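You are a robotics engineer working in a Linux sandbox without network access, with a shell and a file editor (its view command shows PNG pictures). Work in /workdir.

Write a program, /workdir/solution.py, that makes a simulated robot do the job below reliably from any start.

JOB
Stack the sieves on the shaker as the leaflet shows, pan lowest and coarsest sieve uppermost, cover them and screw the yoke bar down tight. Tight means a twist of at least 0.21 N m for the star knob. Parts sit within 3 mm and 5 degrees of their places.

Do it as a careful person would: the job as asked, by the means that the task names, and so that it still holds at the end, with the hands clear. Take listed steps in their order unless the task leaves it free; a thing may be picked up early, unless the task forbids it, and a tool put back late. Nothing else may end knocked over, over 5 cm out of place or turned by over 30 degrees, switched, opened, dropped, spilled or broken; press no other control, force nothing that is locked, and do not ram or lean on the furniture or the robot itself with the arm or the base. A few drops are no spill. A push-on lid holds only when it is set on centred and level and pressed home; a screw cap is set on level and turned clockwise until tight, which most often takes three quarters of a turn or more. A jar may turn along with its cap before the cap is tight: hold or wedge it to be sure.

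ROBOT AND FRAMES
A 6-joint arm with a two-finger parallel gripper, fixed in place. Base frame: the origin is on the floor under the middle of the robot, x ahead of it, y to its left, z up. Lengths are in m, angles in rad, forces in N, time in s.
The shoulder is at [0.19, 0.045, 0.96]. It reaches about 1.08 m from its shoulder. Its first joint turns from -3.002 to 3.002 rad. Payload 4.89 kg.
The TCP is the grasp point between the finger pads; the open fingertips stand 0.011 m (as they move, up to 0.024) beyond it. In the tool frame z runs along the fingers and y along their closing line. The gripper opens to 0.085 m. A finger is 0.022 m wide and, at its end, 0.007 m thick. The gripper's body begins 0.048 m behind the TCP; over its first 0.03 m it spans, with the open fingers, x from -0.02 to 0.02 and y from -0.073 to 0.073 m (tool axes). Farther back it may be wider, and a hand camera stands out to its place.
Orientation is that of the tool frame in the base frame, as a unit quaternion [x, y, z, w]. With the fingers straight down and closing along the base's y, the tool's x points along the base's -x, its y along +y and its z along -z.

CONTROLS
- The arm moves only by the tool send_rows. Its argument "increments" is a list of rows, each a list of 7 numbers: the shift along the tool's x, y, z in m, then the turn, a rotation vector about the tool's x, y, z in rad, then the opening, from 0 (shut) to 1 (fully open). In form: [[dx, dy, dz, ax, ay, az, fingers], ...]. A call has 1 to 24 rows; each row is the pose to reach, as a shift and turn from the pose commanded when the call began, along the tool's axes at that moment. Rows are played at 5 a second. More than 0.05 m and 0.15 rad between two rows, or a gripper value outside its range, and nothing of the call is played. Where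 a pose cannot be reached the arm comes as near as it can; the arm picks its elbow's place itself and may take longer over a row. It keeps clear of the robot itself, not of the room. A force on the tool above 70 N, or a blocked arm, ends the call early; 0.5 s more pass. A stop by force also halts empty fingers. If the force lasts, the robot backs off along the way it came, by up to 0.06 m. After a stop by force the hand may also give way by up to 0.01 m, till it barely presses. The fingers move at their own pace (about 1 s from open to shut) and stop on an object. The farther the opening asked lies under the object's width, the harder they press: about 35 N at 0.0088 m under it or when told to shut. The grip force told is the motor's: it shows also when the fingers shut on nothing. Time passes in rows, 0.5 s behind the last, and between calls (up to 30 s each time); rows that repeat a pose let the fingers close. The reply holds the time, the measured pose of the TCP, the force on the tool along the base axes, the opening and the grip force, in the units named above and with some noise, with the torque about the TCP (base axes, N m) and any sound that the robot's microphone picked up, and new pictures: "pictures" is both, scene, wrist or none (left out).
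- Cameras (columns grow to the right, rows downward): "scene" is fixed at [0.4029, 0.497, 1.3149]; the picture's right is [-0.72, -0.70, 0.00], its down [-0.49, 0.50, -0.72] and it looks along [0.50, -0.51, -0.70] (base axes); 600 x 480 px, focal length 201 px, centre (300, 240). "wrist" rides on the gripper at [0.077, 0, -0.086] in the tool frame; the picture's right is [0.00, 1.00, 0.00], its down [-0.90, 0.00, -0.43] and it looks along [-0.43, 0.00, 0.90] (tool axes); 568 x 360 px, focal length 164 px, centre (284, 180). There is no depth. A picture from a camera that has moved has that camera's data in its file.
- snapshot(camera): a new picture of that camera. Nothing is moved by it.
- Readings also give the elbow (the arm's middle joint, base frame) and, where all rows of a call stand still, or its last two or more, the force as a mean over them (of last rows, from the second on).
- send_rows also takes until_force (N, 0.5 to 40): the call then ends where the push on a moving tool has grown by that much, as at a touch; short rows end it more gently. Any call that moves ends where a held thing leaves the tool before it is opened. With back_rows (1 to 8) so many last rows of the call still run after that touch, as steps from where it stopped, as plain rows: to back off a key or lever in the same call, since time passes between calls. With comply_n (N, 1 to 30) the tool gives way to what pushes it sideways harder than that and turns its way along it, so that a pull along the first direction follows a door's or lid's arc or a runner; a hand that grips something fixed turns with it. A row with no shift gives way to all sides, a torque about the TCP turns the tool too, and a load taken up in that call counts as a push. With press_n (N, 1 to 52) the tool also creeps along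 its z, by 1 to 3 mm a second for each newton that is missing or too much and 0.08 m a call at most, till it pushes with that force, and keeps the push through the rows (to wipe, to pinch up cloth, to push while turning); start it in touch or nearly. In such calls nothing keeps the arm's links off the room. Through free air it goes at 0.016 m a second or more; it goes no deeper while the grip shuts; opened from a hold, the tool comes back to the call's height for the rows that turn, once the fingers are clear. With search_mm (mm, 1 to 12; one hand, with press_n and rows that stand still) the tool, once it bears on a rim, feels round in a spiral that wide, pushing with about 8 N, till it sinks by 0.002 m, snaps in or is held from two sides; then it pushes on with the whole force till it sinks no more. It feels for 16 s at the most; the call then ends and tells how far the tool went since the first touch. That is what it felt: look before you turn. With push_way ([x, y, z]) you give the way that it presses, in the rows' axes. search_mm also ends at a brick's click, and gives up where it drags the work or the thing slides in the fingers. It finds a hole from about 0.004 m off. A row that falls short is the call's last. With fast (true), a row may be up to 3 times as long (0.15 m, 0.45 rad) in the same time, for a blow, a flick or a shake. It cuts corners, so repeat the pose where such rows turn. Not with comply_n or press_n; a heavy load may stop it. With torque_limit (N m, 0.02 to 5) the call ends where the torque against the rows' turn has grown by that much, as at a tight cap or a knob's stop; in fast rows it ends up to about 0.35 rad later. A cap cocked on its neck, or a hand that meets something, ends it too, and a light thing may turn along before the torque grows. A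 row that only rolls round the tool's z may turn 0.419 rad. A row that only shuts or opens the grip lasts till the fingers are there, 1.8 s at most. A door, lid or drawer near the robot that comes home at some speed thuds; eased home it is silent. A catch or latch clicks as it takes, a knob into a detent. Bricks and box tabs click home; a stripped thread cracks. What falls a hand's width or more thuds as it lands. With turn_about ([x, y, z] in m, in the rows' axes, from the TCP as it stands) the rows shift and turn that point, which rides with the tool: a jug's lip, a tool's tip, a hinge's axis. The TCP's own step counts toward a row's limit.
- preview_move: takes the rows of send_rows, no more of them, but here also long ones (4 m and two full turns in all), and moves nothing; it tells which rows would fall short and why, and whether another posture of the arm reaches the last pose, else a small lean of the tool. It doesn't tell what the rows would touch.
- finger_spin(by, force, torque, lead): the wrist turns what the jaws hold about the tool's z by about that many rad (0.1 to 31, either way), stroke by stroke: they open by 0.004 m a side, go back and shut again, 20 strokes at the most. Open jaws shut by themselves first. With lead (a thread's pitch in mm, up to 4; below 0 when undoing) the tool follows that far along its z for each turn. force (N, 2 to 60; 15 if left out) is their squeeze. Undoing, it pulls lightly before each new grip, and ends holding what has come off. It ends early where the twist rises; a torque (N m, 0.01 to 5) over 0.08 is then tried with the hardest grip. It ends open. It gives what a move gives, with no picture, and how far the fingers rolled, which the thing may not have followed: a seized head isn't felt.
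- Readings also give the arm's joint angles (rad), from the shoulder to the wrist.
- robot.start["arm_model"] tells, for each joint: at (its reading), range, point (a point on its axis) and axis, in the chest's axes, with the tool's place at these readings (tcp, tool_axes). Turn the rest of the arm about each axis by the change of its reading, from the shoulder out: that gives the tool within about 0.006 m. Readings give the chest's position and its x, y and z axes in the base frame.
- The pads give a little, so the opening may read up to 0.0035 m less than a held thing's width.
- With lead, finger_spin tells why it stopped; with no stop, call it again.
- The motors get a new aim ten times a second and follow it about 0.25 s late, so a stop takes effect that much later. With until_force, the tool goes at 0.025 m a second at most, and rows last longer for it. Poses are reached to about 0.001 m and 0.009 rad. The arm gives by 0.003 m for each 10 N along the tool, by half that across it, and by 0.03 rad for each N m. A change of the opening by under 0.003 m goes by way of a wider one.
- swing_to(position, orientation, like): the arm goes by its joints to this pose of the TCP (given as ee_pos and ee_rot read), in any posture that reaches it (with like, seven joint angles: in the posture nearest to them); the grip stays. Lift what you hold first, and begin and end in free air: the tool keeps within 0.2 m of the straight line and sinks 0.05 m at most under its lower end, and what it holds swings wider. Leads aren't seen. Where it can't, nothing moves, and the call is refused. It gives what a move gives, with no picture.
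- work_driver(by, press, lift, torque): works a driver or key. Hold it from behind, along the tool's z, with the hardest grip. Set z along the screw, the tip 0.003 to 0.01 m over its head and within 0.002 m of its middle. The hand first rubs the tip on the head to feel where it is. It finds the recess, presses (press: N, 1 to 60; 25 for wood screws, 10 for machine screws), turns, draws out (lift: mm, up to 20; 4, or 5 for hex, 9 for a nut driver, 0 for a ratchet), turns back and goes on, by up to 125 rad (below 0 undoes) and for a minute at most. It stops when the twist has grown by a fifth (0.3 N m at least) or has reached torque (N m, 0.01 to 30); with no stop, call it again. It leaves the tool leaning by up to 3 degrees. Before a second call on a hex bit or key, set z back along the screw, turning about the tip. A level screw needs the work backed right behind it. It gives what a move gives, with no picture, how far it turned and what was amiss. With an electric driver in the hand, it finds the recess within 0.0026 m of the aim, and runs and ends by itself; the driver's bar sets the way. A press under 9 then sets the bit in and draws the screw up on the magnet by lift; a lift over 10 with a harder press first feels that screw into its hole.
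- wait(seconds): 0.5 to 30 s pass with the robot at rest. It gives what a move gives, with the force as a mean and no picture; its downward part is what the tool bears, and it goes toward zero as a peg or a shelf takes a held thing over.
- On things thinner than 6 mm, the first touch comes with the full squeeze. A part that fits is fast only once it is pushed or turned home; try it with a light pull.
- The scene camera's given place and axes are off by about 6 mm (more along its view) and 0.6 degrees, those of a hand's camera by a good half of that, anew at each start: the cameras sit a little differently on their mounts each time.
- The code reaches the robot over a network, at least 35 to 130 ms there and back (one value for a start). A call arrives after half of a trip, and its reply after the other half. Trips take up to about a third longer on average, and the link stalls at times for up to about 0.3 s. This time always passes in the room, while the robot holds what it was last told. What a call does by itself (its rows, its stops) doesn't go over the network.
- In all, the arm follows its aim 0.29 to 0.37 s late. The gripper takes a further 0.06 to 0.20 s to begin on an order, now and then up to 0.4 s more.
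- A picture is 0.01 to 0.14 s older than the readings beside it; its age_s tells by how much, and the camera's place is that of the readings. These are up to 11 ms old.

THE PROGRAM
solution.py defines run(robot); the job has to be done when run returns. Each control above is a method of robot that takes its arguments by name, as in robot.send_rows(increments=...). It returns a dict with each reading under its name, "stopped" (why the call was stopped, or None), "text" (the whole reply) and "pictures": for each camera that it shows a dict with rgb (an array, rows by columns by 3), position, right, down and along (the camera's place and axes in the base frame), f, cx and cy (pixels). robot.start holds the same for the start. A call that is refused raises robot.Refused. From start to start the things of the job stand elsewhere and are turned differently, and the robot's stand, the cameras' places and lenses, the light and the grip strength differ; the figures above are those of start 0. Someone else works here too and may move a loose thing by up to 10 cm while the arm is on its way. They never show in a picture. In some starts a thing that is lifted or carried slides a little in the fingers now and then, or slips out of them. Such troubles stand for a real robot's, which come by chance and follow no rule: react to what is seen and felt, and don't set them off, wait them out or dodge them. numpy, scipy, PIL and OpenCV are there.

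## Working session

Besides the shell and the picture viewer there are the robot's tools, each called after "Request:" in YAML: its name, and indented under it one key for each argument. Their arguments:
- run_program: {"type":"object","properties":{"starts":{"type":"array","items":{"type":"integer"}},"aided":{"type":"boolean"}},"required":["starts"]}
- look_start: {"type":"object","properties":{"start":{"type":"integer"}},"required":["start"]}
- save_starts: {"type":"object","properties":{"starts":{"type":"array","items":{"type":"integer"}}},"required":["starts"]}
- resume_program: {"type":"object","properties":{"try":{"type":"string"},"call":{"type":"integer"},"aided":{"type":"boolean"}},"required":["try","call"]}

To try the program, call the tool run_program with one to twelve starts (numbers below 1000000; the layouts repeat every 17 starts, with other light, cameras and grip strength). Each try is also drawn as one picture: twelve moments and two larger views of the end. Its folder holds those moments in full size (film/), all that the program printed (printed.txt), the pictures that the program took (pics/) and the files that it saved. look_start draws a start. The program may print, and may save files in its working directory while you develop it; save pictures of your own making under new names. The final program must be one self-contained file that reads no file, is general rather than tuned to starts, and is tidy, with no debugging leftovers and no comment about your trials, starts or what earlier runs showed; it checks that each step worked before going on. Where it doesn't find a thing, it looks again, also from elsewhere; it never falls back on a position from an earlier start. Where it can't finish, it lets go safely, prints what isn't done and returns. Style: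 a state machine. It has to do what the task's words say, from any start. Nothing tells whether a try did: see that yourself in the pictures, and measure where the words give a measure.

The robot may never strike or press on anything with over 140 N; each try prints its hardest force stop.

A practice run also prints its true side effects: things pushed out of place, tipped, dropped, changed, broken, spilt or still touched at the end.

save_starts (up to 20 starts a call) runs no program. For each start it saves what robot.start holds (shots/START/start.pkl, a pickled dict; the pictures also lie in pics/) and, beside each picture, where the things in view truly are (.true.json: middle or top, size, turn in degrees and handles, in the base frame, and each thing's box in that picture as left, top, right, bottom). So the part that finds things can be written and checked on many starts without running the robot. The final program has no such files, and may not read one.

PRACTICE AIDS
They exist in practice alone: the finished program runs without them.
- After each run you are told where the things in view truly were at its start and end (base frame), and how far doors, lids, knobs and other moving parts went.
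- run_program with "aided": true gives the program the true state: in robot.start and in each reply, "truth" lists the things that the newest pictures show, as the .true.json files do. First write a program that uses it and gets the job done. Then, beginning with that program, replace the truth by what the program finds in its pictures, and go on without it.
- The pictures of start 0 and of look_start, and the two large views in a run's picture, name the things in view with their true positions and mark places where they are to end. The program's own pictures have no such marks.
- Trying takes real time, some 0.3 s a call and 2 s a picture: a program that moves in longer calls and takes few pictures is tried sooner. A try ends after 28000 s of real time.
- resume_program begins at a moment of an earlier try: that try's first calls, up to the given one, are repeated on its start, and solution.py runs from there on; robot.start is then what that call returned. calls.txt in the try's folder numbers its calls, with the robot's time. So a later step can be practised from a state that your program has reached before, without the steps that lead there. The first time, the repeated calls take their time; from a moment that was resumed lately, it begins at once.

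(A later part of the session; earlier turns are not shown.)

View /tmp/ends.png

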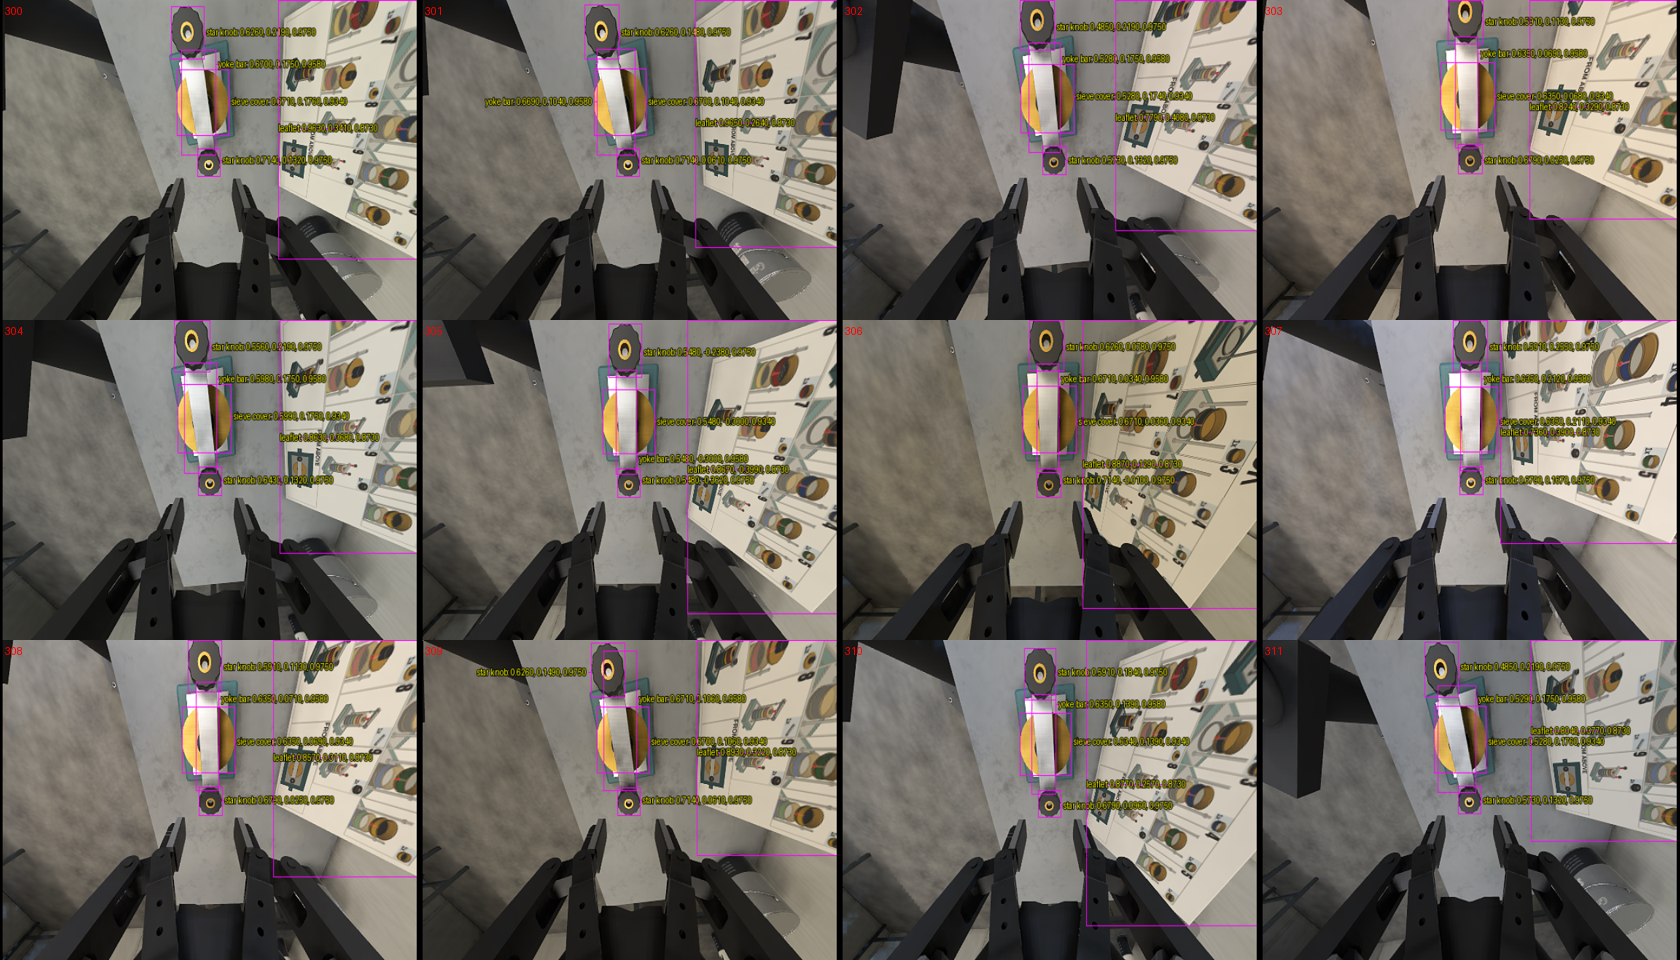

